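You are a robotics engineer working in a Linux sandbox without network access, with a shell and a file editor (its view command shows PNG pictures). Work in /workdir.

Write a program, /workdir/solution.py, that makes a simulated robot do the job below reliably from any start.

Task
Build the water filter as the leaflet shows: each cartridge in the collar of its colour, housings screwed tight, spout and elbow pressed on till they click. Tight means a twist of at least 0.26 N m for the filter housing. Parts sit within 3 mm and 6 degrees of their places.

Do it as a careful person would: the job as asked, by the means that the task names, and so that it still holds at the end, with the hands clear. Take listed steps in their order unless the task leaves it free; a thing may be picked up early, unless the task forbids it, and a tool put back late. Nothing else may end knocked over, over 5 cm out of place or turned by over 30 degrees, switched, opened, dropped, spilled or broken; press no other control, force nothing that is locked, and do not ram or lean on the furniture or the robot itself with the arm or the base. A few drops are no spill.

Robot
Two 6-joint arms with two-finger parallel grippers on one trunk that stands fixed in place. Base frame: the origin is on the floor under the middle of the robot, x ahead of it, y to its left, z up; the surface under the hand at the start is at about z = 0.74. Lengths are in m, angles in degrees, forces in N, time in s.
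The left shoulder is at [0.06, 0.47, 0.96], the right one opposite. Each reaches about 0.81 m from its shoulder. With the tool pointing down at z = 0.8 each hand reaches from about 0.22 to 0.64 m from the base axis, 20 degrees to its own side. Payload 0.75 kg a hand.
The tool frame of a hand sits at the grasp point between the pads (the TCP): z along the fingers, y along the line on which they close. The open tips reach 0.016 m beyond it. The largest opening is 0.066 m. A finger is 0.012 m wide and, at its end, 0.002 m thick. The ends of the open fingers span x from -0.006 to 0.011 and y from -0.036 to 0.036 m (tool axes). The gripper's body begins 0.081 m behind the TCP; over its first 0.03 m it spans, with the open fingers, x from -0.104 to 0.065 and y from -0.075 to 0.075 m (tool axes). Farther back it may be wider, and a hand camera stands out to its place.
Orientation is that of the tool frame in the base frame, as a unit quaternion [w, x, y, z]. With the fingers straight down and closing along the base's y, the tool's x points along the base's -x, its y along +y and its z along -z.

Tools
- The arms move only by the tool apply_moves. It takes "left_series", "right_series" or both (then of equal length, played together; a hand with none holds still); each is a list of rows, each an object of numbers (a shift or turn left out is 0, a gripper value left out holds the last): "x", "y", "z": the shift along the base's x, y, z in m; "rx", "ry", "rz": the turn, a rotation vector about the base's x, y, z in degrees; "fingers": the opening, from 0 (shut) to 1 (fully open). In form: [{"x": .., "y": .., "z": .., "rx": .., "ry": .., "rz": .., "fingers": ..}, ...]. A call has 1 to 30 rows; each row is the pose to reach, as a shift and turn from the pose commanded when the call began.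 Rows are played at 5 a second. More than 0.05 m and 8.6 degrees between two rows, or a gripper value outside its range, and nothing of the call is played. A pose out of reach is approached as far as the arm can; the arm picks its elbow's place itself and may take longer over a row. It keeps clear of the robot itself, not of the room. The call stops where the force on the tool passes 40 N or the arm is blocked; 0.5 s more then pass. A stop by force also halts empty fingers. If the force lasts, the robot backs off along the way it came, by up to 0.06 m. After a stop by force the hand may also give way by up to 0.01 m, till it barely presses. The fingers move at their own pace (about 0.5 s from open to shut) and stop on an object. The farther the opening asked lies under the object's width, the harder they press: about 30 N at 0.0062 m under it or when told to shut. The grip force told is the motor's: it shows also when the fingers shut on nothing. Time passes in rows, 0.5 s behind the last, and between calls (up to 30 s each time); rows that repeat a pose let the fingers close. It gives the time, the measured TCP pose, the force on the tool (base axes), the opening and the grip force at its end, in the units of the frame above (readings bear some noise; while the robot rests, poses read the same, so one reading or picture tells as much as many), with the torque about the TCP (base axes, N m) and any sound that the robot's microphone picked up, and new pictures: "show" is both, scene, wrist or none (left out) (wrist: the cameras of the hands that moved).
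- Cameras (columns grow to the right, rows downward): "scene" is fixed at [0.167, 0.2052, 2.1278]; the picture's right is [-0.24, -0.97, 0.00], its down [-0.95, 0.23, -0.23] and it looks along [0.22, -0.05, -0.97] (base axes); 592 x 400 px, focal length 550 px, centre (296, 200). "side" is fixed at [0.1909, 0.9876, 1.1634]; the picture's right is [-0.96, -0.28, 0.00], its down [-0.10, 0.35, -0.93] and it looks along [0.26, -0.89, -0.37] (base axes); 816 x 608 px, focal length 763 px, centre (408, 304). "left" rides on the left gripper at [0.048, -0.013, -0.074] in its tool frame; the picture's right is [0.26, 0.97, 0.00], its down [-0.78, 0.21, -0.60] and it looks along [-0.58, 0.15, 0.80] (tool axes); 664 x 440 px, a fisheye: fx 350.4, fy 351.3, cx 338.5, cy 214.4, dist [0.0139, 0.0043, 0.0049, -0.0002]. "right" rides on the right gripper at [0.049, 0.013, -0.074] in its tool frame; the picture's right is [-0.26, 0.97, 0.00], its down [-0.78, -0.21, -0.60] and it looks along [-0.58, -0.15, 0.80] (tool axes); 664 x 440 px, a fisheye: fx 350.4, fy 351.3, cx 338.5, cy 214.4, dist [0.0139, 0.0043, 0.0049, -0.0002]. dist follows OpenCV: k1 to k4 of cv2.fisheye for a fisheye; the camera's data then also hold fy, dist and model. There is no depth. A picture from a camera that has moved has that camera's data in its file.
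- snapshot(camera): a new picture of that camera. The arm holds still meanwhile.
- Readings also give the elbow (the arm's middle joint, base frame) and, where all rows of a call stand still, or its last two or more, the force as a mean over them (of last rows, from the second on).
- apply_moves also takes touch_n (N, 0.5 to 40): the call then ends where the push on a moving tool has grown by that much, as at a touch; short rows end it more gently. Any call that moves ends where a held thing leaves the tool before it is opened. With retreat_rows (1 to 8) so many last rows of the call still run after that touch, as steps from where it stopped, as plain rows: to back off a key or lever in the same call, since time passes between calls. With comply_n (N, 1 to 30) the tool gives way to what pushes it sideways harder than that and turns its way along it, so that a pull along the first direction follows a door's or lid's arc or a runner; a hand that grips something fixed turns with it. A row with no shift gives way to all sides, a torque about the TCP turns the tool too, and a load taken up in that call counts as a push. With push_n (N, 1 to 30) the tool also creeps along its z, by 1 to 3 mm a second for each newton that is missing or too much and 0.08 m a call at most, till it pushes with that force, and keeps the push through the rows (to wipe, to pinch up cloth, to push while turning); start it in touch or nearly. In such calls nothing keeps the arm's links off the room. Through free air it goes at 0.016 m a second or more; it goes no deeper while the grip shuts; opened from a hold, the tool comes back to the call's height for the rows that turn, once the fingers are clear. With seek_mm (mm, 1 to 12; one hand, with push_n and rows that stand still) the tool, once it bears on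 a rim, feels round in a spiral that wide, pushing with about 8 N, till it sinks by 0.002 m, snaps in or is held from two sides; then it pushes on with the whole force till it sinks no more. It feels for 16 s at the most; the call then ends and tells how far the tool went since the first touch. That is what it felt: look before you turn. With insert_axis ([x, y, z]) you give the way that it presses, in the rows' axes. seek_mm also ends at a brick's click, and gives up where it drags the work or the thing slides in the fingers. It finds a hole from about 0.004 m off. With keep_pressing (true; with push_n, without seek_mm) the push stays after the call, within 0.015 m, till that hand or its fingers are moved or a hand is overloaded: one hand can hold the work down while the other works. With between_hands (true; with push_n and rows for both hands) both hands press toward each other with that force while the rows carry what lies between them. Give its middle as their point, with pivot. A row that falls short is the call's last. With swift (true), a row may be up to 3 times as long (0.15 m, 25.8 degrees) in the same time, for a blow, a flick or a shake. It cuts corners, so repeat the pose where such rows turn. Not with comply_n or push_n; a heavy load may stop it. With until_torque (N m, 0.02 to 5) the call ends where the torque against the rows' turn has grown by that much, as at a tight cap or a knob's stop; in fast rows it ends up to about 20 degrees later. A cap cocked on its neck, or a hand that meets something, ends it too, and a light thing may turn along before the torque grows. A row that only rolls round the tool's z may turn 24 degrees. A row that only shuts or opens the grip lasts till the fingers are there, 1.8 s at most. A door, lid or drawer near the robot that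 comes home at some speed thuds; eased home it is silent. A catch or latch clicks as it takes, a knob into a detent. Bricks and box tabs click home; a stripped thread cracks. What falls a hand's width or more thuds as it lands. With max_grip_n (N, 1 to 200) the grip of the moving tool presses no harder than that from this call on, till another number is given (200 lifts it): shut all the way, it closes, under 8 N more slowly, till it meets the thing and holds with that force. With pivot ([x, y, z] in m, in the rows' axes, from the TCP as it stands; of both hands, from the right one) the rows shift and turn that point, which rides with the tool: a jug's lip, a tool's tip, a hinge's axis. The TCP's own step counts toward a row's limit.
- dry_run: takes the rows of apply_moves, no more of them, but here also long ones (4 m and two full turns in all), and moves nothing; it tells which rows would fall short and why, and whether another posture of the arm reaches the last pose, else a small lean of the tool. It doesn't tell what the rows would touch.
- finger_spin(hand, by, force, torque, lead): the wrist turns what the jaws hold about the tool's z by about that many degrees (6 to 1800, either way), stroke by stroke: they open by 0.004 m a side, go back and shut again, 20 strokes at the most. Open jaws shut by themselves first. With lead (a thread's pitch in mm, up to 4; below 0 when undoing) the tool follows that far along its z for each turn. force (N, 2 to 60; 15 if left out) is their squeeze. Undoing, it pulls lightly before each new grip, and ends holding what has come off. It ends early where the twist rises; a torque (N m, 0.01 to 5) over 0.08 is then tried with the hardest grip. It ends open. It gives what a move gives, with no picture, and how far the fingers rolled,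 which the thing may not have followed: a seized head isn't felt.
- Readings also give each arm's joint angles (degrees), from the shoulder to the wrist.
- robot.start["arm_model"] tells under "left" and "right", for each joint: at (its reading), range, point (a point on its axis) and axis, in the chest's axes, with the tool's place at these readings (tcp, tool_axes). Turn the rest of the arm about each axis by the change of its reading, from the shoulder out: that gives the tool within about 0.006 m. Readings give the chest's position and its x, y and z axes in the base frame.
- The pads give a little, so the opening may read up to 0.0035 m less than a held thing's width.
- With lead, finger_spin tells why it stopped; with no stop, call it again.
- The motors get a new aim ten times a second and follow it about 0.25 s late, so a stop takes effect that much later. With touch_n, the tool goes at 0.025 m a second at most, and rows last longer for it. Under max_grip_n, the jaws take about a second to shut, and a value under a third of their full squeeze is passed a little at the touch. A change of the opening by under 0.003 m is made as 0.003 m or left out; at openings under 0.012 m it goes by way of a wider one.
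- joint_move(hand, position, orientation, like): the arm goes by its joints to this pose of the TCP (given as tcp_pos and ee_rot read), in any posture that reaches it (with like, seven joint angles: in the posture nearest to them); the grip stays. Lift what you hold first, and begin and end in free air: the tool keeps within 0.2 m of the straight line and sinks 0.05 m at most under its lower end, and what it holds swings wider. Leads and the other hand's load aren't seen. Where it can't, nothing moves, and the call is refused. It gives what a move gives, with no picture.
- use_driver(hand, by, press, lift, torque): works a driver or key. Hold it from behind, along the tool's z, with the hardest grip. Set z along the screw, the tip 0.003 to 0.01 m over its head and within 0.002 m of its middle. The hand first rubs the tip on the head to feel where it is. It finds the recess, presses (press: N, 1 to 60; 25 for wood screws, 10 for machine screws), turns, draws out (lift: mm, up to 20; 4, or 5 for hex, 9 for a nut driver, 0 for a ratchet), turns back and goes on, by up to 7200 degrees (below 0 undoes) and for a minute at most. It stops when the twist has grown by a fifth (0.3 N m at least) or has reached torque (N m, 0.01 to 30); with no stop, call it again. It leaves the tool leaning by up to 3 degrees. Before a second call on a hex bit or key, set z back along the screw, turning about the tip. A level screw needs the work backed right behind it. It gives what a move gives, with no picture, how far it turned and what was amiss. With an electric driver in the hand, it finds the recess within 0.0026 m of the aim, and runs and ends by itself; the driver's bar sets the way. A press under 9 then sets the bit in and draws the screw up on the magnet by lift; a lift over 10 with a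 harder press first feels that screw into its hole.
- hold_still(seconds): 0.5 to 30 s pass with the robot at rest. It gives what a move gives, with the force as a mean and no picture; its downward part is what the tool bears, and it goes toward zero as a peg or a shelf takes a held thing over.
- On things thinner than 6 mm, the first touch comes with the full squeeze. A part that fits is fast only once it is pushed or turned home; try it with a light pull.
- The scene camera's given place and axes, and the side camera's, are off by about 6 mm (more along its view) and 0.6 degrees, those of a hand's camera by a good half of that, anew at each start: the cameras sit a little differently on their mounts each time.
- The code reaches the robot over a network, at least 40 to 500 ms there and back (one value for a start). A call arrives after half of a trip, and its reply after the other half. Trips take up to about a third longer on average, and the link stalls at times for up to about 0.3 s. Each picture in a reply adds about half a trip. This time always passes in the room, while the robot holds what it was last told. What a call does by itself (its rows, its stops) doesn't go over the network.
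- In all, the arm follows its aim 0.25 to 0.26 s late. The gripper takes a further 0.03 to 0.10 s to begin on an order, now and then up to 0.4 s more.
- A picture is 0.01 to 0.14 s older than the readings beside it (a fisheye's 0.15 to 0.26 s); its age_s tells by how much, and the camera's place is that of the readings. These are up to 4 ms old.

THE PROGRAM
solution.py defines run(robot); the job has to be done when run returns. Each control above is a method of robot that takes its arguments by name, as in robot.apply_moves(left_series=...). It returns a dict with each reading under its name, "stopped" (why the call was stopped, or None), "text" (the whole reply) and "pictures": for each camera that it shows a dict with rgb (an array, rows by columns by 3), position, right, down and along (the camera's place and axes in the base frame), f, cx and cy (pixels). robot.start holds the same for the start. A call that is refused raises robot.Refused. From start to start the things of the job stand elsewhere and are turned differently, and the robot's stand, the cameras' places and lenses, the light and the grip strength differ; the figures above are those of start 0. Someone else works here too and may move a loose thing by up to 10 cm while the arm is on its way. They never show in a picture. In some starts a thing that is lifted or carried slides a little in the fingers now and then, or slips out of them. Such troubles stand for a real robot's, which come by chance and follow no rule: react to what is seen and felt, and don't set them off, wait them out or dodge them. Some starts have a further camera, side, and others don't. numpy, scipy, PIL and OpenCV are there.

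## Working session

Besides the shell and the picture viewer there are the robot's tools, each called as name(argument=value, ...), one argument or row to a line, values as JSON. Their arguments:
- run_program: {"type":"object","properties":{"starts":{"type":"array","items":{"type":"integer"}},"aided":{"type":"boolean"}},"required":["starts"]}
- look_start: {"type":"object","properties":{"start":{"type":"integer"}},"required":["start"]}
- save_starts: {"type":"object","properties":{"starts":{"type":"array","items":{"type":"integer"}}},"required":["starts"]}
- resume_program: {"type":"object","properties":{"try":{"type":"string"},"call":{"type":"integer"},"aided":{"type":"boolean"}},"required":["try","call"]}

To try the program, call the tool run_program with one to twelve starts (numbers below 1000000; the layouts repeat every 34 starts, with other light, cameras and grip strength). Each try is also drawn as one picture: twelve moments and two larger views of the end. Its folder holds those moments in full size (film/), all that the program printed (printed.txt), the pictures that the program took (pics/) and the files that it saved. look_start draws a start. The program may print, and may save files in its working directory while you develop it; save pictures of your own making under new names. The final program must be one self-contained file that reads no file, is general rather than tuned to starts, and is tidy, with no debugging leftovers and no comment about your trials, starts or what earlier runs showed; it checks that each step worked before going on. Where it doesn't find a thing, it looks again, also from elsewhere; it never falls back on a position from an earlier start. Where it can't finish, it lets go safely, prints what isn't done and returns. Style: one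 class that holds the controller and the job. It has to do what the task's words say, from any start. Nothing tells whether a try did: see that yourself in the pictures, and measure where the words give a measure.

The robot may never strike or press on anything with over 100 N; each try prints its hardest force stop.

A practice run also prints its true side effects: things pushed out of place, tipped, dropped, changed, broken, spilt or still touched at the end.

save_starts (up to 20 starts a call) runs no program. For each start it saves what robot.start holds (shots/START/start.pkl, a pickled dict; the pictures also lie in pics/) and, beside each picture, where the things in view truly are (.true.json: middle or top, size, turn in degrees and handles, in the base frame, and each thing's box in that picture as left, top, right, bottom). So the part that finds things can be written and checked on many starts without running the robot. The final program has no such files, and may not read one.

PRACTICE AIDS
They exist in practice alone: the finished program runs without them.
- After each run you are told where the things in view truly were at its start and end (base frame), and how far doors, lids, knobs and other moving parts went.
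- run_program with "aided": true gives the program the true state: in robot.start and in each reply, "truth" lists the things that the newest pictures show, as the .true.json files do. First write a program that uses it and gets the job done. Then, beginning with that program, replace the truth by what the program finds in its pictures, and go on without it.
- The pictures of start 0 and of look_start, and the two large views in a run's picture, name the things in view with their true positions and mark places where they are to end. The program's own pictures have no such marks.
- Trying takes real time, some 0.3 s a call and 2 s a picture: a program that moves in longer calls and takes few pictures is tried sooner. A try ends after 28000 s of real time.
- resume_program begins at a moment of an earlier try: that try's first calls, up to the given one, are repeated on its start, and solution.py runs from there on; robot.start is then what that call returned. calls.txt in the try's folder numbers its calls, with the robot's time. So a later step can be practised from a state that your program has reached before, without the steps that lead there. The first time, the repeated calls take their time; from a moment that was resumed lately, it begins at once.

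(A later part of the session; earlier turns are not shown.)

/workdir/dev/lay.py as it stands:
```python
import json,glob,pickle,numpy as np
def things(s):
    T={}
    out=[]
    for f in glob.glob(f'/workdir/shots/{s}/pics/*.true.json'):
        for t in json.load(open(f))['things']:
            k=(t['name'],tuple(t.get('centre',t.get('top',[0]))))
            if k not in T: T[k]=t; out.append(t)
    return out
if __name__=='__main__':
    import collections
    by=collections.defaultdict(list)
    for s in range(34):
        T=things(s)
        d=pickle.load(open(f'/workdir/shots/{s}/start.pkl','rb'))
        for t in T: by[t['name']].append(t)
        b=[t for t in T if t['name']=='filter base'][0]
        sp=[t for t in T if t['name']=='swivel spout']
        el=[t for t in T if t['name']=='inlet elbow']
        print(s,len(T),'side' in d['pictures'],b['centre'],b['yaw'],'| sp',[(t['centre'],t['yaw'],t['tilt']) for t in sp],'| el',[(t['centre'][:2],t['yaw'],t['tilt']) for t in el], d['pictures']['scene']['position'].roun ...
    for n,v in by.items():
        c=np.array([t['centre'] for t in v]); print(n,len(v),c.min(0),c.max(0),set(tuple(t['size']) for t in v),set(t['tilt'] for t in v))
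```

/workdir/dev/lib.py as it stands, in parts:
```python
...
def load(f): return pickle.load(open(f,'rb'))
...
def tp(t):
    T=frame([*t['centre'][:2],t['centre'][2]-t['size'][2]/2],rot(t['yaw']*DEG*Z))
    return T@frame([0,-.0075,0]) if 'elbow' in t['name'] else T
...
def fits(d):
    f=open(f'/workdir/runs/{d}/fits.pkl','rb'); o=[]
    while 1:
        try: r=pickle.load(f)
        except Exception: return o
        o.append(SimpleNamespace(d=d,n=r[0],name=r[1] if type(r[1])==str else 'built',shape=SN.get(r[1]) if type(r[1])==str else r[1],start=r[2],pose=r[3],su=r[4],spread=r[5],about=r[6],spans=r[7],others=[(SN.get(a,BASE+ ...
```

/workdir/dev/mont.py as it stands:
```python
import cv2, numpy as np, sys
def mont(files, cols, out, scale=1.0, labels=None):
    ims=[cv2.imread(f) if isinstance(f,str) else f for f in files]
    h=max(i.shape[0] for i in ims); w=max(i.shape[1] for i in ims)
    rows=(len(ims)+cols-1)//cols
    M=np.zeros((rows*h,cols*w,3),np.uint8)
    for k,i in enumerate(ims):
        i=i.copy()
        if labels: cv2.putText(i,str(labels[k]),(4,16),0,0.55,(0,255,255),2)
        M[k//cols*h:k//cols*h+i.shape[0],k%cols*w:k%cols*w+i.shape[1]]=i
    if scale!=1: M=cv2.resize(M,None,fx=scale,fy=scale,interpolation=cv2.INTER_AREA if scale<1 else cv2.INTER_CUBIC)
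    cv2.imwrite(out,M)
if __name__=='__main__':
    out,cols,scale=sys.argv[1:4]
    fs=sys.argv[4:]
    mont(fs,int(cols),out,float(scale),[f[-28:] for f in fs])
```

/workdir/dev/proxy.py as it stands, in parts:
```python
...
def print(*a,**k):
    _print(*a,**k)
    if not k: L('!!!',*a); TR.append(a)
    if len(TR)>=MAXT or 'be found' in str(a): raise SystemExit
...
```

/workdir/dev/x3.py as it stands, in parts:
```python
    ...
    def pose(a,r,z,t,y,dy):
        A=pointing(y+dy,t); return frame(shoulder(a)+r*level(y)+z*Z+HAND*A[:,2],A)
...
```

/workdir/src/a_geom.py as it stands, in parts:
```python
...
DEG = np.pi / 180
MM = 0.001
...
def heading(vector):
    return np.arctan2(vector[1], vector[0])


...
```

```bash
cd /workdir; cat dev/b.sh; cat dev/proxy.py; cat dev/xs.py; cat dev/x4.py; cat dev/s.sh dev/d.sh; ls; ls runs 2>/dev/null | tail -20
```

```text
#!/bin/bash
cd /workdir; cat src/*.py dev/proxy.py "$@" > solution.py; python3 -m py_compile solution.py


import pickle, time, os, sys, copy
np.set_printoptions(precision=1,suppress=True,linewidth=200)
LOGF=open('log.txt','w')
def L(*a): print(re.sub(r'\[ +','[',re.sub(' +',' ',' '.join(map(str,a)))),file=LOGF,flush=True)
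_print=print
def print(*a,**k):
    _print(*a,**k)
    if not k: L('!!!',*a); TR.append(a)
    if len(TR)>=MAXT or 'be found' in str(a): raise SystemExit
TR=[]; MAXT=8
NM={'seal':'housing seal','centring ring':'centring ring','housing':'filter housing','elbow':'inlet elbow','yellow cartridge':'sediment cartridge','black cartridge':'carbon cartridge','orange cartridge':'resin cartridge','spout':'swivel spout'}
def shname(sh): return next((n for n,s in [('BASE',BASE),('seal',SEAL),('ring',RING),('housing',HOUSING),('elbow',ELBOW),('spout',SPOUT),*CARTRIDGES.items()] if s is sh),'?')
_fit,_search=fit,search
def fit(views,shape,pose,spread,others=(),about=None,spans=(10,5,2.5),**k):
    view=views[0]; P,su=_fit(views,shape,pose,spread,others,about,spans,**k); A=frame(pose[:3,3]) if about is None else about
    for view in views: pickle.dump((view.n,shname(shape) if shname(shape)!='?' else shape,pose,P,su,spread,about,spans,[(shname(a),b) for a,b in others]),FITS); FITS.flush()
    L('F',getattr(view,'n',''),shname(shape),'%.2f'%su,gap(np.eye(4),inv(A)@P@inv(pose)@A)/UNITS); return P,su
def search(view,shape,*a,**k):
    t=time.time(); r=_search(view,shape,*a,**k); L('S',getattr(view,'n','scene'),shname(shape),*['%.2f %s'%(s,(p[:2,3]/MM).round()) for s,p in r],'%.1fs'%(time.time()-t)); return r
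FITS=open('fits.pkl','wb')
class Proxy:
    def __init__(s,r,n=0): s.r=r; s.start=r.start; s.Refused=r.Refused; s.n=n; s.truth=r.start.get('truth'); s.t0=time.time(); s.tbase=None; s.pic=0
    def __getattr__(s,name):
        def f(**kw):
            s.n+=1; t=time.time(); r=getattr(s.r,name)(**kw); dt=time.time()-t
            if r.get('truth'): s.truth=r['truth']; s.tbase=next((t for t in s.truth if t['name']=='filter base'),s.tbase)
            if name=='snapshot': s.pic+=1; L(f'c[{s.n}] snap',kw['camera'],'%.1fs'%dt); return r
            h=kw.get('hand') or ('left' if 'left_series' in kw else 'right')
            extra=[l for l in r['text'].split('\n') if not l.startswith(('clock','left_','right_','chest','left joints','right joints','stops so far'))]
            L(f'c[{s.n}]',h[0],len(kw.get(h+'_series',[])),*[v for k,v in kw.items() if 'series' not in k],'t%.0f'%r['clock'],'%.1fs'%dt,np.array(r[h+'_tcp_pos'])*1e3,'F',np.array(r[h+'_contact_force']).round(),'Mz',r[h+'_moment'][2],'w%.1f/%.0f'%(r[h+'_grip_width']*1e3,r[h+'_grip_force']),*(['**']+extra if extra else []))
            return r
        return f
class Dev(FilterBuilder):
    def look(s,arm):
        v=super().look(arm); v.n=s.robot.n; p=dict(v.picture); p['rgb']=cv2.imencode('.png',p['rgb'])[1]
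        pickle.dump(dict(picture=p,pose=v.pose,table_colour=v.table_colour,tool=arm.pose,opening=arm.opening,truth=s.robot.truth,base=s.base,hand=arm.hand,read=arm.read,hold=arm.hold),open(f'v{s.robot.n:03d}.pkl','wb')); return v
    def go(s,arm,goal,*o):
        n=s.robot.n; super().go(arm,goal,*o); f=inv(arm.hold) if arm.load else frame(PAD); L('go',s.robot.n-n,gap(goal@f,arm.pose@f)/UNITS)
    def dump(s,full=False):
        d={k:v for k,v in s.__dict__.items() if k!='robot'}
        d['views']=[(v.n,v.pose) for v in s.views]
        for a in s.arms: a.sights=[(x[0],x[1],None) for x in a.sights]
        if s.danger is not None: d['danger']=s.danger.astype(np.float16)
        pickle.dump(d,open(f'state{s.robot.n:03d}.pkl','wb')); L('STATE',s.robot.n,'real %.0f'%(time.time()-s.robot.t0))
    def true(s,part):
        c=apply(part.pose,part.middle); B=s.robot.tbase
        t=min([t for t in s.robot.truth or [] if NM[part.name]==t['name']],key=lambda t:norm(np.array(t['centre'])-c),default=None)
        if t is None or B is None: return ''
        W=frame([*B['centre'][:2],.74],rot(B['yaw']*DEG*Z)); loc=apply(inv(W),t['centre'])
        return f"true {(loc-[part.slot,0,0])[:2]/MM} foot {t['foot_top_z'][0]*1e3-740:.0f} yaw {t['yaw']-B['yaw']:.0f} tilt {t['tilt']} err {(apply(inv(s.base),c)-loc)/MM} B {B['centre'][:2]} {B['yaw']}"
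    def survey(s): s.dump(); super().survey()
    def advance(s,parts): s.dump(); super().advance(parts)
    def find(s,part): super().find(part); L('FOUND',part.name,part.pose[:3,3]/MM,part.pose[:3,2],s.true(part))
    def take(s,arm,part,hold):
        T=part.pose@hold; L('TAKE',part.name,arm.hand,'slot',part.slot,'tilt %.0f'%(np.arccos(-T[2,2].clip(-1,1))/DEG*np.sign(1e-3-T[2,0])),'z%.0f'%(apply(hold,PAD)[2]/MM),(backward(arm,T)/DEG).round()); super().take(arm,part,hold); L('TOOK w%.1f'%(arm.opening/MM),s.true(part))
    def check_hold(s,arm): super().check_hold(arm); L('HOLD',arm.load.name,'tilt %.1f'%(np.arccos(arm.load.pose[2,2].clip(-1,1))/DEG),s.true(arm.load))
    def screw(s,p): s.dump(); super().screw(p)
    def press(s,p): s.dump(); super().press(p)
    def lay_down(s,arm,pose): L('LAY',pose[:3,3]/MM); super().lay_down(arm,pose)
    def in_place(s,view,part):
        try: return super().in_place(view,part)
        finally: L('MOUNT',part.name,part.mounted,gap(frame([part.slot,0,part.seat]),inv(s.base)@part.pose)/UNITS,s.true(part))
def restore(robot,f):
    j=Dev.__new__(Dev); j.__dict__.update(pickle.load(open(f,'rb'))); j.robot=Proxy(robot,int(f[-7:-4])); j.views=[]
    if j.danger is not None: j.danger=j.danger.astype(float)
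    for p,q in zip(j.parts,sum(leaflet(),[])):
        keep={k:getattr(p,k) for k in ('pose','lost','mounted','done','slot','early_moves') if hasattr(p,k)}; p.__dict__.update(q.__dict__); p.__dict__.update(keep)
    if 'left_tcp_pos' in robot.start: j.note(robot.start)
    return j
RESUME=None
def run(robot):
    if RESUME:
        j=restore(robot,'/workdir/runs/'+RESUME); j.find_base=lambda:None
        Dev.find_base=lambda s:None; del j.find_base
        if j.danger is not None: Dev.survey=lambda s:None
    else: j=Dev(Proxy(robot))
    try: j.run()
    except SystemExit: j.dump()
    except Exception:
        import traceback; L('!!! CRASH',traceback.format_exc()[-900:]); j.dump()
    L('END real %.0f'%(time.time()-j.robot.t0))

# last step only, with virtual housings
def _assemble(s):
    s.steps=s.steps[-1:]; FilterBuilder.assemble(s)
Dev.assemble=_assemble
def _crowd(s,*a):
    real=s.things
    s.things=lambda but=None: real(but)+[(HOUSING,s.base@frame([x,0,.032])) for x in COLLARS.values()]
    try: return FilterBuilder.crowding(s,*a)
    finally: del s.things
Dev.crowding=_crowd
MAXT=4

def _ins(s,arm):
    part=arm.load; c=s.goal_costs(part,arm.hold[None])[int(arm is s.arms[1]),0]; s.goal=s.goals(part)[c.argmin()]
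    s.travel(arm,moved(s.base@s.goal,.03*Z)@arm.hold); s.check_hold(arm); s.send(arm,[{}]); raise SystemExit
Dev.insert=_ins
def _survey(s):
    s.find(s.parts[-2]); s.parts=s.parts[-2:-1]; s.steps=[s.parts]; s.bounds=np.array([.28,-.27]),np.array([.62,.02]); s.danger=np.zeros(np.add(ROOM.shape[:3],2))
Dev.survey=_survey
#!/bin/bash
# summary of a run number
cd /workdir; date; for d in runs/$1*; do echo "== $d"; grep -E "^(${2:-TAKE|MOUNT|!!!|LAY|END})|\*\*" $d/log.txt | sed -E 's/ B \[.*//; s/ slot [-0-9.]+//; s/^(TAKE.*z[0-9]+).*/\1/; s/centring //; s/ cartridge//' | cut -c1-${3:-170}; done
#!/bin/bash
# descents: d.sh run from to
awk "/^c\[$2\]/,/^c\[$3\]/" /workdir/runs/$1/log.txt | grep -E "^(c\[[0-9]+\] [lr]|go|HOLD)" | sed -E 's/ t[0-9]+ [0-9.]+s//; s/ Mz [^ ]+ w[^ ]+//; s/ B \[.*//; s/HOLD [a-z]+ /H /' | awk '/^go/{printf "%s | ",last; p=1; next} /^H/{print ""; printf "%s\n   ",$0; p=0; next} {last=$0; if(p) {sub(/^c\[[0-9]+\] . /,""); printf "%s | ",$0}} END{print ""}'
__pycache__
dev
old
pics
runs
shots
solution.py
src
start0
022_start1
022_start2
022_start3
023_start2
024_start2
025_start2
026_start2
027_start2
028_start2
029_start4
029_start5
029_start6
030_start4
030_start6
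030_start7
031_start7
032_start11
032_start7
032_start8
033_start8
```

```bash
cd /workdir; ls dev; cat dev/ed.py dev/v.py dev/vc.py dev/lib.py; nproc; free -g
```

```text
a.png
a_geom0.py
b.sh
base0.py
chk.py
col.py
d.sh
e1.py
e2.py
e3.py
e4.py
e5.py
e6.py
e7.py
ed.py
fits.pkl
fits2.pkl
kin0.py
lay.py
lib.py
m0.png
m1.png
mont.py
p1.py
p2.py
p3.py
p4.py
proxy.py
reach.py
rect.py
s.sh
scenes.pkl
spout2.pkl
t1.py
t10.py
t11.py
t12.py
t13.py
t14.py
t15.py
t16.py
t17.py
t18.py
t19.py
t2.py
t20.py
t21.py
t22.py
t23.py
t24.py
t25.py
t3.py
t30.py
t31.py
t32.py
t33.py
t34.py
t35.py
t36.py
t37.py
t38.py
t39.py
t4.py
t40.py
t41.py
t42.py
t5.py
t6.py
t7.py
t8.py
t9.py
tune.py
v.py
v0.py
vc.py
x1.py
x2.py
x3.py
x4.py
xb.py
xs.py
import re
class F:
    def __init__(s,n):
        import glob; s.p=glob.glob(f'/workdir/src/{n}_*.py')[0] if '/' not in n else '/workdir/'+n; s.s=open(s.p).read()
    def __enter__(s): return s
    def __exit__(s,e,*a):
        if e is None: open(s.p,'w').write(s.s)
    def r(s,a,b):
        assert s.s.count(a)==1,(s.s.count(a),a); s.s=s.s.replace(a,b)
    def fn(s,name,new):
        m=re.search(r'^( *)def %s\('%name,s.s,re.M); ind=m.group(1)
        e=re.compile(r'\n+(?= {0,%d}\S)'%len(ind)).search(s.s,m.end()); end=e.start() if e else len(s.s.rstrip('\n'))
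        new=new.strip('\n')
        s.s=s.s[:m.start()]+new+s.s[end:] if new else s.s[:m.start()].rstrip('\n')+s.s[end:]
# usage: v.py cols scale run:n,n,n ...
exec(open('/workdir/dev/lib.py').read())
import os; os.system("rm -f /workdir/dev/a.png"); ims=[];lab=[]
for a in sys.argv[3:]:
    d,ns=a.split(':'); d=d.replace('_','_start') if 'start' not in d else d; F=fits(d)
    for n in map(int,ns.split(',')):
        v=lv(d,n); ims.append(draw(v,[(f.shape,f.pose,(0,255,0) if f.su>.5 else (255,0,255)) for f in F if f.n==n and f.shape],float(sys.argv[2]),spacing=.02)); lab.append(f'{d[9:]}:{n}')
mont(ims,int(sys.argv[1]),'/workdir/dev/a.png',1,lab)
# usage: vc.py cols zoom size name run:n,n ...  (crops round the last fit of that name)
exec(open('/workdir/dev/lib.py').read())
import os; os.system("rm -f /workdir/dev/a.png"); ims=[];lab=[]
for a in sys.argv[4:]:
    if ':' not in a: name=a; continue
    d,ns=a.split(':'); d=d.replace('_','_start'); F=fits(d)
    for n in map(int,ns.split(',')):
        v=lv(d,n); f=max([f for f in F if f.n==n and f.name==name],key=lambda f:f.su); ims.append(draw(v,[(f.shape,f.pose)],float(sys.argv[2]),(int(sys.argv[3]),)*2,spacing=.014)); lab.append(f'{d[9:]}:{n} {f.su:.2f}')
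mont(ims,int(sys.argv[1]),'/workdir/dev/a.png',1,lab)
import glob,pickle,sys,time,json
sys.path.insert(0,'/workdir/dev')
for _f in sorted(glob.glob('/workdir/src/*.py')): exec(compile(open(_f).read(),_f,'exec'))
from mont import mont
from lay import things
from scipy.optimize import least_squares
np.set_printoptions(precision=2,suppress=True,linewidth=200)
def load(f): return pickle.load(open(f,'rb'))
def draw(v,items,z=2,crop=None,spacing=.012):
    im=cv2.resize(v.picture['rgb'][...,::-1],None,fx=z,fy=z,interpolation=cv2.INTER_CUBIC); U=[]
    for it in items:
        uv=project(v,apply(it[1],outline(it[0],it[1],v.pose[:3,3],spacing=spacing)[0])); U.append(uv)
        for u in uv: cv2.circle(im,tuple((((u+.5)*z-.5)*16).round().clip(-1e6,1e6).astype(int).tolist()),12,it[2] if len(it)>2 else (0,255,0),-1,cv2.LINE_AA,4)
    if crop:
        u=U[0]; c=(u.min(0)+u.max(0))/2*z; im=cv2.warpAffine(im,np.float32([[1,0,round(crop[0]/2-c[0])],[0,1,round(crop[1]/2-c[1])]]),crop)
    return im
SH={'housing seal':SEAL,'centring ring':RING,'filter housing':HOUSING,'inlet elbow':ELBOW,'sediment cartridge':CARTRIDGES['yellow'],'carbon cartridge':CARTRIDGES['black'],'resin cartridge':CARTRIDGES['orange'],'filter base':BASE}
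def tpose(t):
    T=frame([*t['centre'][:2],.74],rot(t['yaw']*DEG*Z))
    return T@frame([0,-.0075,0]) if 'elbow' in t['name'] else T

def spose(t,flip):
    return None
def lv(f):
    c=load(f); v=make_view(c['picture'],c['pose'],c['table_colour']); v.c=c
    for sg in(1,-1):
        for p in FINGER_PIECES: cover(v,apply(c['tool'],(p+Y*c['opening']/2)*[1,sg,1]))
    return v
def tp(t):
    T=frame([*t['centre'][:2],t['centre'][2]-t['size'][2]/2],rot(t['yaw']*DEG*Z))
    return T@frame([0,-.0075,0]) if 'elbow' in t['name'] else T
SN=dict(BASE=BASE,seal=SEAL,ring=RING,housing=HOUSING,elbow=ELBOW,spout=SPOUT,**CARTRIDGES)
def lv(d,n=None):
    c=load(d if n is None else f'/workdir/runs/{d}/v{n:03d}.pkl'); p=c['picture']
    if p['rgb'].ndim<3: p['rgb']=cv2.imdecode(p['rgb'],1)
    v=make_view(p,c['pose'],c['table_colour']); v.c=c; v.n=n
    for sg in(1,-1):
        for q in FINGER_PIECES: cover(v,apply(c['tool'],(q+Y*c['opening']/2)*[1,sg,1]))
    return v
def fits(d):
    f=open(f'/workdir/runs/{d}/fits.pkl','rb'); o=[]
    while 1:
        try: r=pickle.load(f)
        except Exception: return o
        o.append(SimpleNamespace(d=d,n=r[0],name=r[1] if type(r[1])==str else 'built',shape=SN.get(r[1]) if type(r[1])==str else r[1],start=r[2],pose=r[3],su=r[4],spread=r[5],about=r[6],spans=r[7],others=[(SN.get(a,BASE+SLAB),b) for a,b in r[8]]))
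2
               total        used        free      shared  buff/cache   available
Mem:               3           0           3           0           0           3
Swap:              0           0           0
```

```bash
cd /workdir; ls runs/032_start11 | grep -v '^v' | head -50; ls runs/032_start11/film; dev/s.sh 032_start11 'TAKE|MOUNT|!!!|LAY|END|STATE|HOLD spout' | tail -60
```

```text
calls.txt
film
film.png
fits.pkl
log.txt
pics
printed.txt
solution.py
state027.pkl
state047.pkl
state070.pkl
state088.pkl
state1014.pkl
state1019.pkl
state110.pkl
state132.pkl
state156.pkl
state203.pkl
state206.pkl
state210.pkl
state243.pkl
state266.pkl
state328.pkl
state331.pkl
state381.pkl
state434.pkl
state505.pkl
state529.pkl
state559.pkl
state584.pkl
state622.pkl
state732.pkl
state866.pkl
state871.pkl
00_0s.png
01_61s.png
02_102s.png
03_180s.png
04_294s.png
05_459s.png
06_635s.png
07_869s.png
08_1072s.png
09_1327s.png
10_1552s.png
11_1847s.png
TAKE housing left tilt 12 z104
MOUNT housing True [-0.3 -0.6 5.6 0. -0.1 45.2] true [0. 0.] foot 37 yaw 187 tilt 0 err [-0.3 -0.6 1.1]
STATE 529 real 1271
TAKE housing left tilt -0 z104
c[555] l 30 0.35 t988 20.8s [447.6 86.9 885.4] F [-4. 4. -2.] Mz -0.23 w55.2/33 ** stopped in row 18 (left hand): the torque grew by the amount asked; the commanded pose 
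MOUNT housing True [0.1 -0.1 0.4 0.3 0.1 -165.2] true [0. 0.] foot 32 yaw 178 tilt 0 err [-0.1 -0.2 0.9]
STATE 559 real 1454
TAKE housing left tilt 24 z104
MOUNT housing True [0. -0.8 5.7 -0. -0. 75.1] true [-0.3 -0.2] foot 37 yaw -81 tilt 0 err [0.3 -0.6 1.2]
STATE 584 real 1521
TAKE housing left tilt 0 z104
c[618] l 30 0.35 t1108 17.9s [450.8 169.6 884.6] F [1. -1. -1.] Mz -0.09 w55.2/33 ** stopped in row 17 (left hand): the torque grew by the amount asked; the commanded pos
MOUNT housing True [0.2 0. 0.9 0.3 -0.3 -133.3] true [-0.3 -0.2] foot 32 yaw 271 tilt 0 err [0.2 0.3 1.4]
STATE 622 real 1711
TAKE spout left tilt 44 z21
HOLD spout tilt 2.9 true [28.4 -9.1] foot 56 yaw 80 tilt 2 err [-2.3 -3.7 0.9]
HOLD spout tilt 0.6 true [24.8 -1.4] foot 51 yaw 80 tilt 2 err [-1.7 -3.9 1.2]
HOLD spout tilt 4.4 true [25.9 -3.3] foot 55 yaw 78 tilt 2 err [0.7 4.2 -4.4]
HOLD spout tilt 3.2 true [22.6 -11.6] foot 61 yaw 76 tilt 5 err [0.8 3.5 -5.2]
HOLD spout tilt 0.6 true [22.7 -12.6] foot 63 yaw 74 tilt 2 err [1.3 2.9 -4.8]
HOLD spout tilt 0.6 true [20.3 -7.8] foot 63 yaw 75 tilt 2 err [1.8 2.9 -5.2]
HOLD spout tilt 10.8 true [25.5 -10.3] foot 59 yaw 76 tilt 2 err [-1.9 -4.1 -6.9]
HOLD spout tilt 4.6 true [29.5 2. ] foot 67 yaw 80 tilt 8 err [-0.2 1.7 -12.1]
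!!! Trying again: the spout didn't go in.
LAY [305.4 142.1 752.8]
HOLD spout tilt 89.0 true [-267.6 -124.3] foot 11 yaw -41 tilt 96 err [9.9 -0. 1.2]
STATE 732 real 2068
TAKE spout left tilt 40 z46
HOLD spout tilt 4.0 true [25.8 9.7] foot 56 yaw 109 tilt 2 err [0.1 -4.8 7.8]
HOLD spout tilt 9.3 true [32.3 15.3] foot 73 yaw 113 tilt 8 err [0.3 -7. 8.9]
HOLD spout tilt 7.4 true [26.4 14.8] foot 54 yaw 115 tilt 8 err [-0.5 -2.6 13.1]
HOLD spout tilt 4.9 true [28.6 12. ] foot 56 yaw 112 tilt 4 err [0. -5.8 12.4]
HOLD spout tilt 7.4 true [34.5 13.5] foot 61 yaw 113 tilt 7 err [-1.7 -5.6 15.1]
HOLD spout tilt 6.8 true [33.3 15.4] foot 63 yaw 112 tilt 7 err [-1.1 -2.3 14.1]
HOLD spout tilt 5.7 true [32.6 12.4] foot 59 yaw 112 tilt 5 err [-1.9 -5.6 20.3]
HOLD spout tilt 3.9 true [28.3 16. ] foot 56 yaw 112 tilt 4 err [-0.9 -4.1 20. ]
!!! Trying again: the spout didn't go in.
LAY [305.4 -57.9 752.8]
HOLD spout tilt 91.2 true [-39.1 -109.4] foot -7 yaw -13 tilt 93 err [-27. -1.2 1.7]
STATE 866 real 2524
TAKE spout right tilt -23 z21
!!! Trying again: the spout isn't where it was.
STATE 871 real 2565
MOUNT spout False [23.1 -124. -26.9 125.7 4.8 -124.8] true [-28.6 -102.4] foot -7 yaw 4 tilt 93 err [-27.8 -2.7 -6.4]
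TAKE spout left tilt 41 z46
HOLD spout tilt 5.8 true [25.1 5.7] foot 57 yaw 105 tilt 0 err [-0.9 -1. 3.6]
HOLD spout tilt 0.4 true [25. 7.7] foot 49 yaw 106 tilt 5 err [-0.3 -1.4 8.3]
HOLD spout tilt 0.8 true [27.1 5.9] foot 45 yaw 105 tilt 5 err [-0.5 -2.9 11.6]
HOLD spout tilt 8.5 true [35.3 15.6] foot 64 yaw 108 tilt 9 err [-2.4 0.9 11. ]
HOLD spout tilt 3.9 true [28.4 2.9] foot 46 yaw 106 tilt 1 err [-0.3 -2.7 14. ]
HOLD spout tilt 1.2 true [29.6 1. ] foot 45 yaw 101 tilt 1 err [-0.3 2.3 12.7]
HOLD spout tilt 4.0 true [27.6 0.9] foot 46 yaw 105 tilt 0 err [-0.7 -1.9 8.5]
HOLD spout tilt 4.5 true [29.3 15.1] foot 55 yaw 107 tilt 5 err [-0.7 1. 7.3]
!!! Trying again: the spout didn't go in.
LAY [305.4 -217.9 752.8]
HOLD spout tilt 95.5 true [112.8 -90. ] foot 14 yaw -7 tilt 94 err [-7.4 -1.8 0.9]
STATE 1014 real 3030
TAKE spout right tilt -31 z21
!!! Trying again: the spout has shifted.
STATE 1019 real 3079
```

View /workdir/start0/pics/000_side.png

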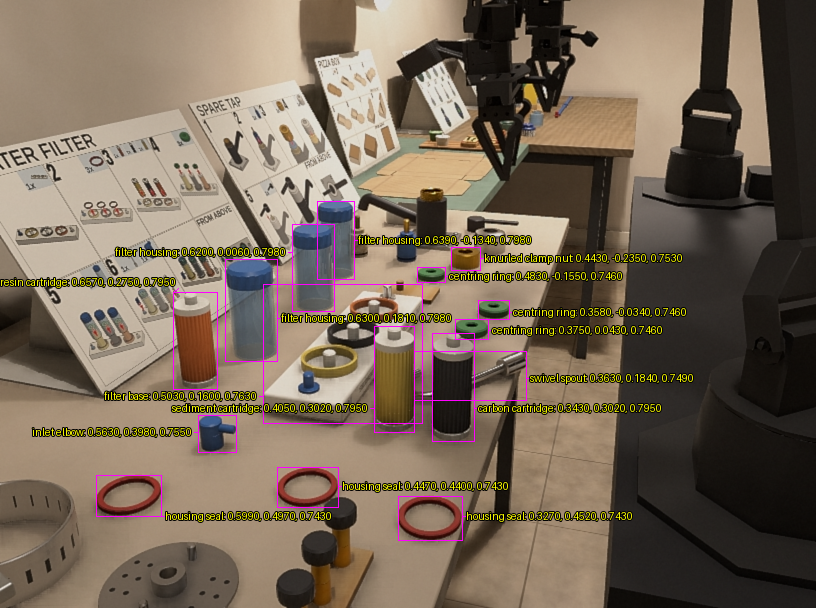

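```bash
cd /workdir; cat dev/t42.py; grep -B6 '^HOLD spout' runs/032_start11/log.txt | grep -E '^F [0-9]+ spout' | head -30
```

```text
exec(open('/workdir/dev/lib.py').read())
ST=[upright('grey',*s,x=143) for s in ((26,29.5,12),)]+[upright('white',29.5,44.5,6,x=143)]
SO=[upright('grey',0,29,11.3),upright('white',29,29.01,11.3),upright('chrome',29.01,130,4.45)]
ims=[];lab=[]
for a in sys.argv[1:]:
  d,ns=a.split(':'); d=d.replace('_','_start'); F=fits(d)
  for n in map(int,ns.split(',')):
    v=lv(d,n); fs=[f for f in F if f.n==n and f.name=='spout']; fb=[f for f in F if f.n==n and f.name=='built']
    ims.append(draw(v,[(SO[:1],fs[0].pose),(ST,fb[-1].pose,(0,0,255)),(SO,fs[0].pose)],2.2,(440,520))); lab.append('%s:%d t%.0f'%(d[9:],n,np.arccos(-v.c['tool'][2,2])/DEG))
mont(ims,4,'/workdir/dev/a.png',1,lab)
F 66 spout 0.79 [-1.4 1.6 -4.9 0. 0.7 1.7]
F 640 spout 0.89 [0.5 -0.5 -1.5 0.5 3.4 -0.5]
F 644 spout 0.90 [0.4 0.1 -0.7 1. -0.1 -1.2]
F 650 spout 0.80 [-2.5 0.8 4.7 3.5 -3.8 -0.4]
F 665 spout 0.86 [-2.2 -0.1 0.9 0.7 2.7 -1.8]
F 680 spout 0.79 [-0.3 -0.2 0.3 -0.2 0.2 0.4]
F 696 spout 0.80 [0.1 0.4 -0. -1.3 -0.6 0.9]
F 703 spout 0.80 [0.6 0.9 4.1 -5.2 10.4 -0.8]
F 719 spout 0.82 [-1.5 1.6 6.3 -0. -4.8 1.6]
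F 728 spout 0.73 [0.1 -1.2 -3.6 1.2 3.3 -0.9]
F 741 spout 0.94 [5.8 0.7 -1.7 -4.3 4.1 0.6]
F 756 spout 0.94 [0.4 -0.2 -1.2 -1.2 0.4 0.7]
F 771 spout 0.91 [3.9 -0.2 -2.6 2.9 -2.6 -0.7]
F 786 spout 0.92 [-0.5 -0.1 -0.5 -1.7 1.9 0.1]
F 801 spout 0.95 [1.6 -0.2 -1.8 0.3 -0.4 -0.1]
F 816 spout 0.88 [0.3 0.2 1.2 1.8 -2.1 -0.1]
F 831 spout 0.92 [0.3 -0.6 -2.8 0.2 0.7 -0.9]
F 846 spout 0.88 [-0.1 0.1 0.1 0.8 -0.2 -0.8]
F 862 spout 0.88 [4.9 -0.9 -6.8 -1.9 5. 2.3]
F 889 spout 1.01 [3.8 1. 1.1 -2.1 5.8 -1.8]
F 904 spout 0.95 [3.3 -0.8 -3.9 0.4 -0.5 0.3]
F 919 spout 0.92 [2.1 -0.3 -2.4 -2.2 0.1 2.3]
F 934 spout 0.95 [1.3 0.3 0.4 2.4 -2.7 -0.7]
F 949 spout 0.94 [0.5 -0.3 -2.5 -0.3 2.6 -1.1]
F 964 spout 0.91 [0.7 0.1 -0.1 1.5 -0.1 0.1]
F 979 spout 0.97 [-1. -0.1 -2.1 -2.4 3.8 0.2]
F 994 spout 0.86 [0.6 0.5 0.7 0.8 -1.6 0.6]
F 1010 spout 0.98 [-4.6 -2.5 -3.3 1.6 -3. 0.4]
```

```bash
cd /workdir; python3 dev/t42.py 032_11:640,644,650,665,741,771,889,904; dev/d.sh 032_start11 636 720
```

```text
c[637] l 1 [357.9 324.6 760.9] F [3. 2. 12.] | 1 200 [357. 324. 759.4] F [2. 2. 11.] | 27 [421.3 -49.9 816.5] F [2. -4. 3.] | 
H tilt 2.9 true [28.4 -9.1] foot 56 yaw 80 tilt 2 err [-2.3 -3.7 0.9]
   c[641] l 3 [424.4 -48.6 808.5] F [-7. 15. 3.] | 5 [425.9 -47.8 803.6] F [-4. 5. 9.] | 3 [425.6 -46.7 813.1] F [5. -13. -7.] | 
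H tilt 0.6 true [24.8 -1.4] foot 51 yaw 80 tilt 2 err [-1.7 -3.9 1.2]
   c[647] l 1 [424.3 -48.7 808. ] F [-5. 9. 2.] | 5 [426.1 -47.7 804.3] F [-5. 7. 6.] | 3 [425.7 -47.4 817.2] F [7. -16. -6.] | 
H tilt 4.4 true [25.9 -3.3] foot 55 yaw 78 tilt 2 err [0.7 4.2 -4.4]
   c[662] l 1 [423.4 -46.3 812.3] F [-0. -1. -1.] | 5 [423.9 -46.8 807.2] F [-4. 7. 5.] | 3 [423.7 -45.7 823.6] F [5. -13. -7.] | 
H tilt 3.2 true [22.6 -11.6] foot 61 yaw 76 tilt 5 err [0.8 3.5 -5.2]
   c[676] l 1 [421.2 -45.8 814.3] F [-2. 7. 0.] | 5 [421.5 -45. 808.1] F [-4. 12. 4.] | 3 [423.5 -46.4 806.8] F [-4. 12. 7.] | 3 [421.5 -45.4 825.4] F [6. -12. -6.] | 
H tilt 0.6 true [22.7 -12.6] foot 63 yaw 74 tilt 2 err [1.3 2.9 -4.8]
   c[692] l 1 [424. -45.2 812.8] F [-2. 4. -2.] | 4 [422.8 -44. 807.6] F [1. -3. 3.] | 3 [424.9 -44.6 803.6] F [-4. 9. 3.] | 4 [425.9 -44.1 826.4] F [6. -12. -7.] | 
H tilt 0.6 true [20.3 -7.8] foot 63 yaw 75 tilt 2 err [1.8 2.9 -5.2]
   c[700] l 1 [422.2 -47.8 814.8] F [-7. 13. 2.] | 5 [423.1 -49. 808.1] F [-5. 10. 4.] | 3 [422.3 -48.1 821.6] F [4. -9. -7.] | 
H tilt 10.8 true [25.5 -10.3] foot 59 yaw 76 tilt 2 err [-1.9 -4.1 -6.9]
   c[715] l 1 [423.9 -48.1 819.5] F [-4. 9. 1.] | 5 [423.2 -47.9 811.6] F [-6. 14. 4.] | 3 [424.4 -50.8 811.3] F [-7. 14. 5.] | 3 [424.6 -51.6 833.7] F [2. -6. -7.] | 
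H tilt 4.6 true [29.5 2. ] foot 67 yaw 80 tilt 8 err [-0.2 1.7 -12.1]
   
```

View /workdir/dev/a.png

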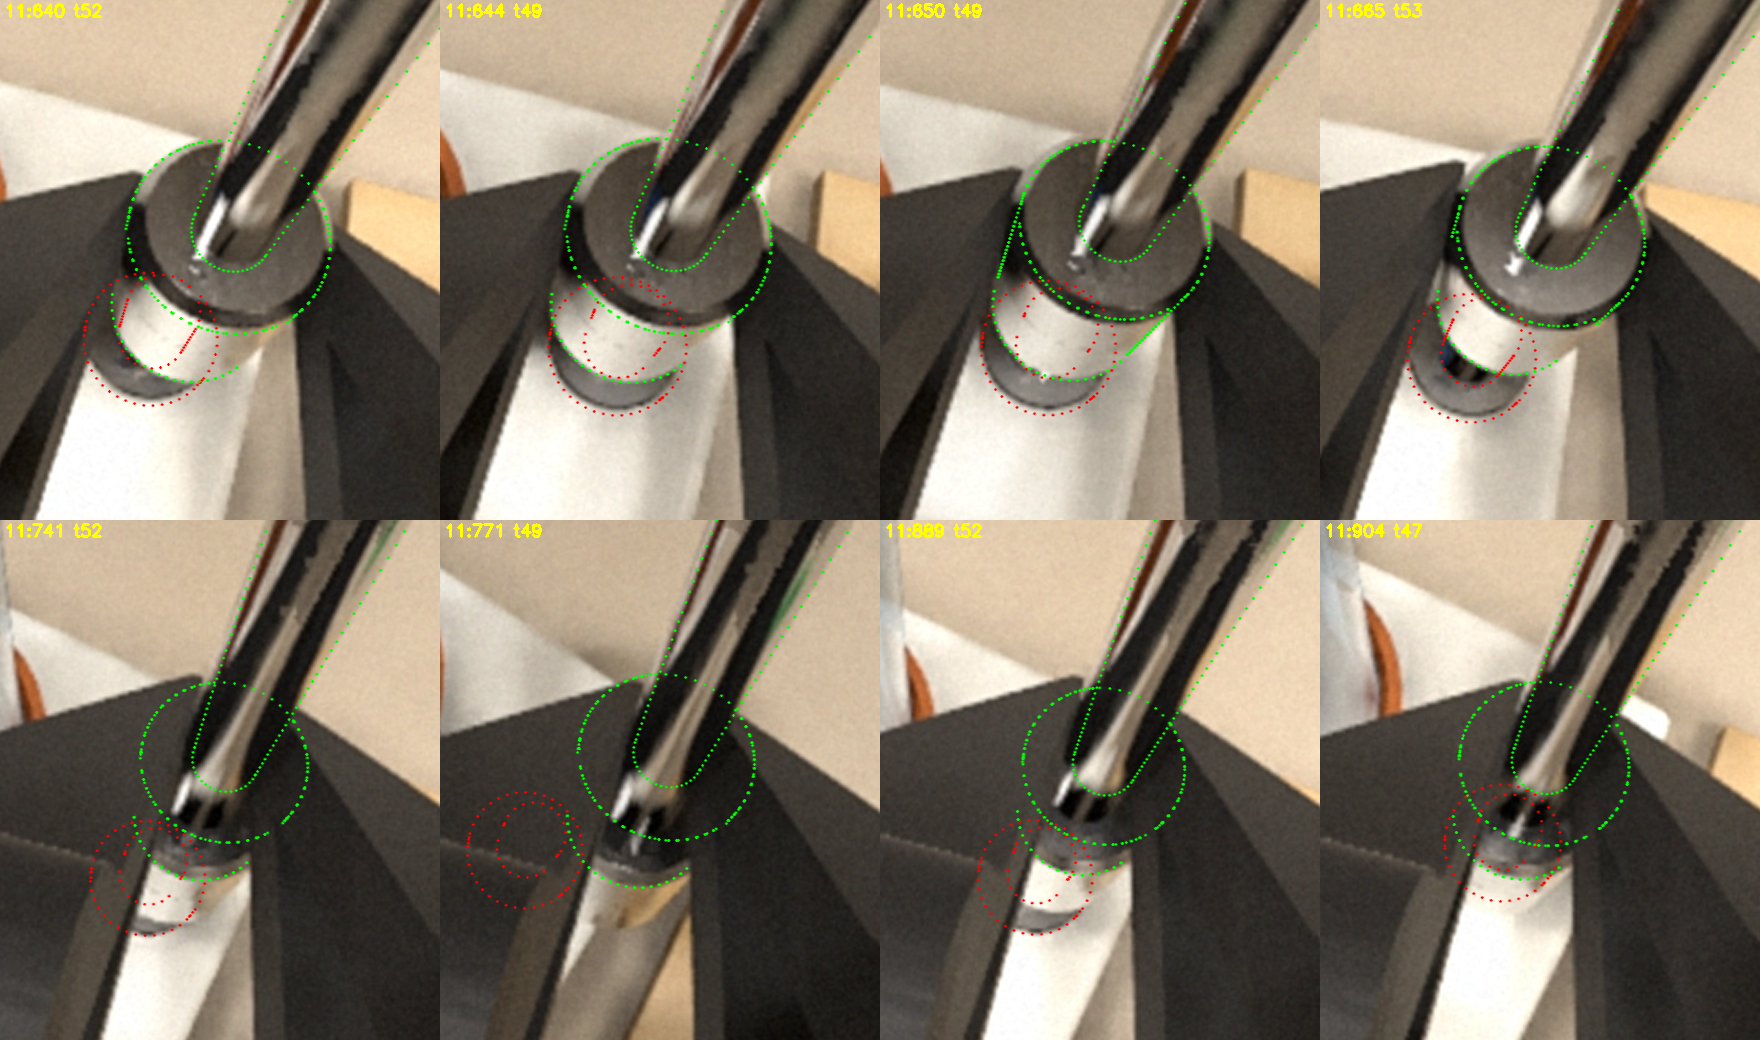

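```bash
cd /workdir; cat dev/t34.py; for d in runs/0*; do n=$(grep -c '^HOLD spout' $d/log.txt 2>/dev/null); [ "${n:-0}" -gt 0 ] && echo $d $n; done; grep -E '^(TAKE spout|HOLD spout|LAY|MOUNT spout|!!!)' runs/032_start8/log.txt | sed -E 's/ B \[.*//' | cut -c1-140
```

```text
exec(open('/workdir/dev/lib.py').read())
MID=np.array([0,-.025,.078])
for a in sys.argv[1:]:
  d,ns=a.split(':'); d=d.replace('_','_start'); F=fits(d)
  for n in map(int,ns.split(',')):
    c=load(f'/workdir/runs/{d}/v{n:03d}.pkl'); T=[t for t in c['truth'] if t['name']=='swivel spout']; B=[t for t in c['truth'] if t['name']=='filter base']
    fs=[f for f in F if f.n==n and f.name=='spout']; fb=[f for f in F if f.n==n and f.name=='built']
    print(d[9:],n,c['hand'][0],(c['read']/DEG).round(),'spout',*([((apply(fs[0].pose,MID)-T[0]['centre'])/MM).round()] if fs and T else []),'base',*([((fb[0].pose[:3,3]-[*B[0]['centre'][:2],.74])/MM).round(),'%.1f %.2f'%(heading(fb[0].pose[:3,0])/DEG-B[0]['yaw'],fb[0].su)] if B and fb else []))
runs/032_start11 28
runs/032_start8 16
runs/033_start8 2
LAY [330. -100. 740.]
TAKE spout right slot 0.143 tilt 41 z21 [32. 66. -31. 50. 29. -74.]
HOLD spout tilt 1.7 true [18.4 14.3] foot 59 yaw 117 tilt 3 err [-0.2 -1.5 1. ]
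HOLD spout tilt 3.9 true [18.1 18.3] foot 54 yaw 113 tilt 6 err [-0.9 -1.2 1. ]
HOLD spout tilt 3.1 true [18.1 18.3] foot 54 yaw 111 tilt 5 err [0.4 -2.2 1.5]
HOLD spout tilt 1.2 true [14.3 16. ] foot 54 yaw 113 tilt 1 err [0.1 -2.4 1.7]
HOLD spout tilt 1.3 true [20.4 14.4] foot 54 yaw 112 tilt 4 err [-0.1 -2.6 1.3]
HOLD spout tilt 1.5 true [17.4 14.2] foot 54 yaw 113 tilt 2 err [0.5 -4. 1.7]
HOLD spout tilt 1.4 true [18.8 22.3] foot 56 yaw 115 tilt 5 err [1. -4.6 1.1]
HOLD spout tilt 0.9 true [14.1 18. ] foot 55 yaw 117 tilt 2 err [1.8 -4.5 1.4]
!!! Trying again: the spout didn't go in.
LAY [312.4 19.7 752.8]
HOLD spout tilt 97.1 true [90.3 -67.9] foot -8 yaw 234 tilt 101 err [-0.4 -3.6 3.2]
TAKE spout right slot 0.143 tilt -36 z21 [53. 52. -3. 66. 23. 49.]
HOLD spout tilt 2.1 true [25.2 17.8] foot 63 yaw 114 tilt 1 err [3.7 -11.7 -0.4]
HOLD spout tilt 0.1 true [18.3 16.3] foot 55 yaw 117 tilt 2 err [2.4 -9.2 0.7]
HOLD spout tilt 0.6 true [18.2 17.3] foot 56 yaw 115 tilt 3 err [3.9 -11.4 0.4]
HOLD spout tilt 3.3 true [18.2 17.3] foot 56 yaw 113 tilt 5 err [3.4 -7.9 -0.1]
HOLD spout tilt 2.9 true [18.3 15.3] foot 57 yaw 115 tilt 1 err [3.7 -9.8 -1.3]
HOLD spout tilt 1.8 true [18. 20.3] foot 57 yaw 113 tilt 4 err [3.3 -9.4 -0. ]
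HOLD spout tilt 0.9 true [18.5 12.3] foot 58 yaw 116 tilt 1 err [4. -9.3 -1.7]
MOUNT spout True [0.4 -0. -2.7 -0.3 -0.2 132.9] true [22.8 8.7] foot 30 yaw 114 tilt 0 err [-4.7 8. -2.6]
TAKE spout right slot 0.143 tilt 45 z122 [53. 40. -9. -32. 18. 40.]
MOUNT spout True [-0.2 0.1 -2.4 -0.4 2.2 56.4] true [24. -15.3] foot 29 yaw 55 tilt 3 err [-1.5 3.7 -3.7]
TAKE spout right slot 0.143 tilt 47 z122 [39. 64. -52. 45. 92. -109.]
MOUNT spout True [-0. 0.7 2. 4.8 1.6 -6.5] true [-2.2 -30.7] foot 28 yaw -1 tilt 3 err [1.2 0.4 -0.3]
TAKE spout left slot 0.143 tilt 43 z122 [-45. 34. 1. -56. 39. 97.]
MOUNT spout True [0. 0.6 -1.3 -0.9 2.3 -42. ] true [0.8 -30.5] foot 28 yaw 5 tilt 3 err [-13.9 12.8 -0.7]
TAKE spout left slot 0.143 tilt 43 z122 [-37. 50. -29. -43. 81. 109.]
!!! Trying again: the fingers didn't close on the spout.
MOUNT spout True [-1.1 -2.2 2.9 2.8 -1. 6.4] true [0.8 -30.5] foot 28 yaw 5 tilt 3 err [-0.3 -0. 1.6]
TAKE spout left slot 0.143 tilt 46 z122 [-48. 31. 6. -65. 28. 93.]
MOUNT spout True [-0.8 -0.3 -1.7 -0.9 1. 1.2] true [0. -24.1] foot 30 yaw 0 tilt 0 err [1.1 0.5 -1.3]
!!! Trying again: the elbow has shifted.
!!! Trying again: the elbow has shifted.
!!! Trying again: the elbow has shifted.
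!!! Trying again: the elbow has shifted.
!!! Trying again: the elbow has shifted.
!!! Trying again: the elbow has shifted.
```

```bash
cd /workdir; awk '/^c\[640\]/,0' runs/032_start8/log.txt | grep -E '^(TAKE|S |F |!!!|FOUND)' | head -40 | cut -c1-150
```

```text
F 651 ? 0.90 [-1.1 -0.8 -1. -0.1 -0.1 0.3]
F 651 spout 0.78 [1.1 -0.8 -0.8 -0.5 -2.8 8.1]
F 651 spout 0.82 [0.6 -0.1 -1.3 2.5 0.2 -17.2]
F 651 spout 0.81 [0.3 0.2 -0.4 0.6 -2.4 -17.2]
TAKE spout left slot 0.143 tilt 43 z122 [-37. 50. -29. -43. 81. 109.]
F 653 ? 1.00 [1.3 1.2 -1.1 0. 0.1 0.1]
!!! Trying again: the fingers didn't close on the spout.
F 668 ? 0.90 [-1.4 -1.6 -0.5 -0.1 -0.1 0.1]
F 668 spout 0.78 [0.8 -0.9 -6.5 1. -2.1 -2.6]
F 668 spout 0.73 [-1.2 0.5 1.8 -2.6 -3.8 24.7]
F 668 spout 0.85 [-2.2 1.2 2.9 -1.6 -2.6 23.4]
FOUND spout [406.5 30. 772.5] [-0.1 0. 1. ] true [0.8 -30.5] foot 28 yaw 5 tilt 3 err [-0.3 -0. 1.6] B [0.425, 0.171] -93.0
TAKE spout left slot 0.143 tilt 46 z122 [-48. 31. 6. -65. 28. 93.]
F 670 ? 1.00 [-0.8 1.4 -1.4 0. -0. -0.1]
F 682 ? 0.92 [0. -1. -1. -0. -0. 0.1]
F 682 spout 0.93 [-0.2 0.8 -1.7 1.1 0.9 0.7]
F 682 spout 0.85 [-0.7 1.5 -0.2 0.9 0.5 23.7]
F 682 spout 0.88 [-1. 1.1 -1.2 0.6 1.3 -25.3]
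TAKE elbow left slot -0.143 tilt 35 z20 [-21. 57. -17. 21. 16. -28.]
S 684 elbow 0.88 [632. 278.] 0.1s
F 684 elbow 0.90 [1.1 0.6 -1.8 0. 0. 4.5]
!!! Trying again: the elbow has shifted.
TAKE elbow left slot -0.143 tilt 35 z20 [-22. 58. -19. 33. 20. -47.]
S 686 elbow 0.95 [635. 277.] 0.2s
F 686 elbow 0.95 [-1.6 0.2 -0.2 -0. 0. 4.1]
!!! Trying again: the elbow has shifted.
TAKE elbow left slot -0.143 tilt 35 z20 [-19. 58. -18. 4. 15. -6.]
S 688 elbow 0.85 [636. 276.] 0.1s
F 688 elbow 0.89 [-1.5 1. -0.2 -0. 0.1 11.3]
!!! Trying again: the elbow has shifted.
TAKE elbow left slot -0.143 tilt 35 z20 [-25. 60. -23. 41. 29. -66.]
S 690 elbow 0.88 [636. 279.] 0.1s
F 690 elbow 1.00 [-2.2 -0.4 0.2 -0. 0. 1.1]
!!! Trying again: the elbow has shifted.
TAKE elbow left slot -0.143 tilt 35 z20 [-16. 58. -18. -24. 18. 33.]
S 692 elbow 0.81 [634. 278.] -1.00 [610. 260.] 0.1s
F 692 elbow 0.87 [-1.1 0.3 -1.2 -0.1 0. -0.1]
!!! Trying again: the elbow has shifted.
TAKE elbow left slot -0.143 tilt 43 z20 [-23. 58. -13. 73. 15. -89.]
S 694 elbow 0.94 [641. 279.] -1.00 [613. 271.] 0.1s
```

```bash
cd /workdir; grep -E '^(F [0-9]+ elbow|S [0-9]+ elbow|FOUND elbow)' runs/032_start8/log.txt | head -4; python3 - <<'E'
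exec(open('/workdir/dev/lib.py').read())
d='032_start8'
for f in fits(d):
    if f.name=='elbow':
        c=load(f'/workdir/runs/{d}/v{f.n:03d}.pkl'); t=[t for t in c['truth'] if 'elbow' in t['name']]
        print(f.n,f.start[:3,3]/MM,'%.0f'%(heading(f.start[:3,0])/DEG),f.pose[:3,3]/MM,'%.0f'%(heading(f.pose[:3,0])/DEG),t and (tp(t[0])[:3,3]/MM,t[0]['yaw']),(c['read']/DEG).round())
E
python3 dev/vc.py 6 2.5 260 elbow 032_8:684,686,688,690,692,694
```

```text
S 41 elbow 0.92 [630. 277.] 0.13 [610. 253.] 0.1s
F 41 elbow 1.00 [0.1 0.9 -0.2 -0.1 0. 1.4]
FOUND elbow [630.4 278.1 739.8] [0. 0. 1.] true [24.7 201.2] foot 0 yaw 203 tilt 0 err [0.7 -1.8 -0.3] B [0.424, 0.171] -94.0
S 684 elbow 0.88 [632. 278.] 0.1s
41 [630.3  277.07 740.  ] 90 [630.42 278.12 739.81] 91 (array([640.09, 277.44, 740.  ]), 109.0) [-32.  23.  -4.   2.  58.  -2.]
684 [632.13 278.04 739.81] 106 [633.06 279.16 737.96] 111 (array([640.09, 277.44, 740.  ]), 109.0) [-21.  47.  -8.  22.  14. -27.]
686 [635.45 277.33 737.96] 81 [633.91 278.07 737.77] 85 (array([640.09, 277.44, 740.  ]), 109.0) [-24.  49. -10.  35.  19. -48.]
688 [635.83 276.01 737.77] 100 [633.86 278.4  737.6 ] 111 (array([640.09, 277.44, 740.  ]), 109.0) [-20.  49.  -9.   8.  12.  -7.]
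690 [636.31 278.52 737.6 ] 96 [634.09 278.31 737.84] 98 (array([640.09, 277.44, 740.  ]), 109.0) [-27.  52. -16.  42.  29. -66.]
692 [633.59 278.17 737.84] 113 [632.53 278.48 736.62] 112 (array([640.09, 277.44, 740.  ]), 109.0) [-16.  49. -10. -22.  16.  35.]
694 [641.   278.7  736.62] 82 [634.11 278.08 738.29] 85 (array([640.09, 277.44, 740.  ]), 109.0) [-26.  48.  -3.  76.  13. -91.]
```

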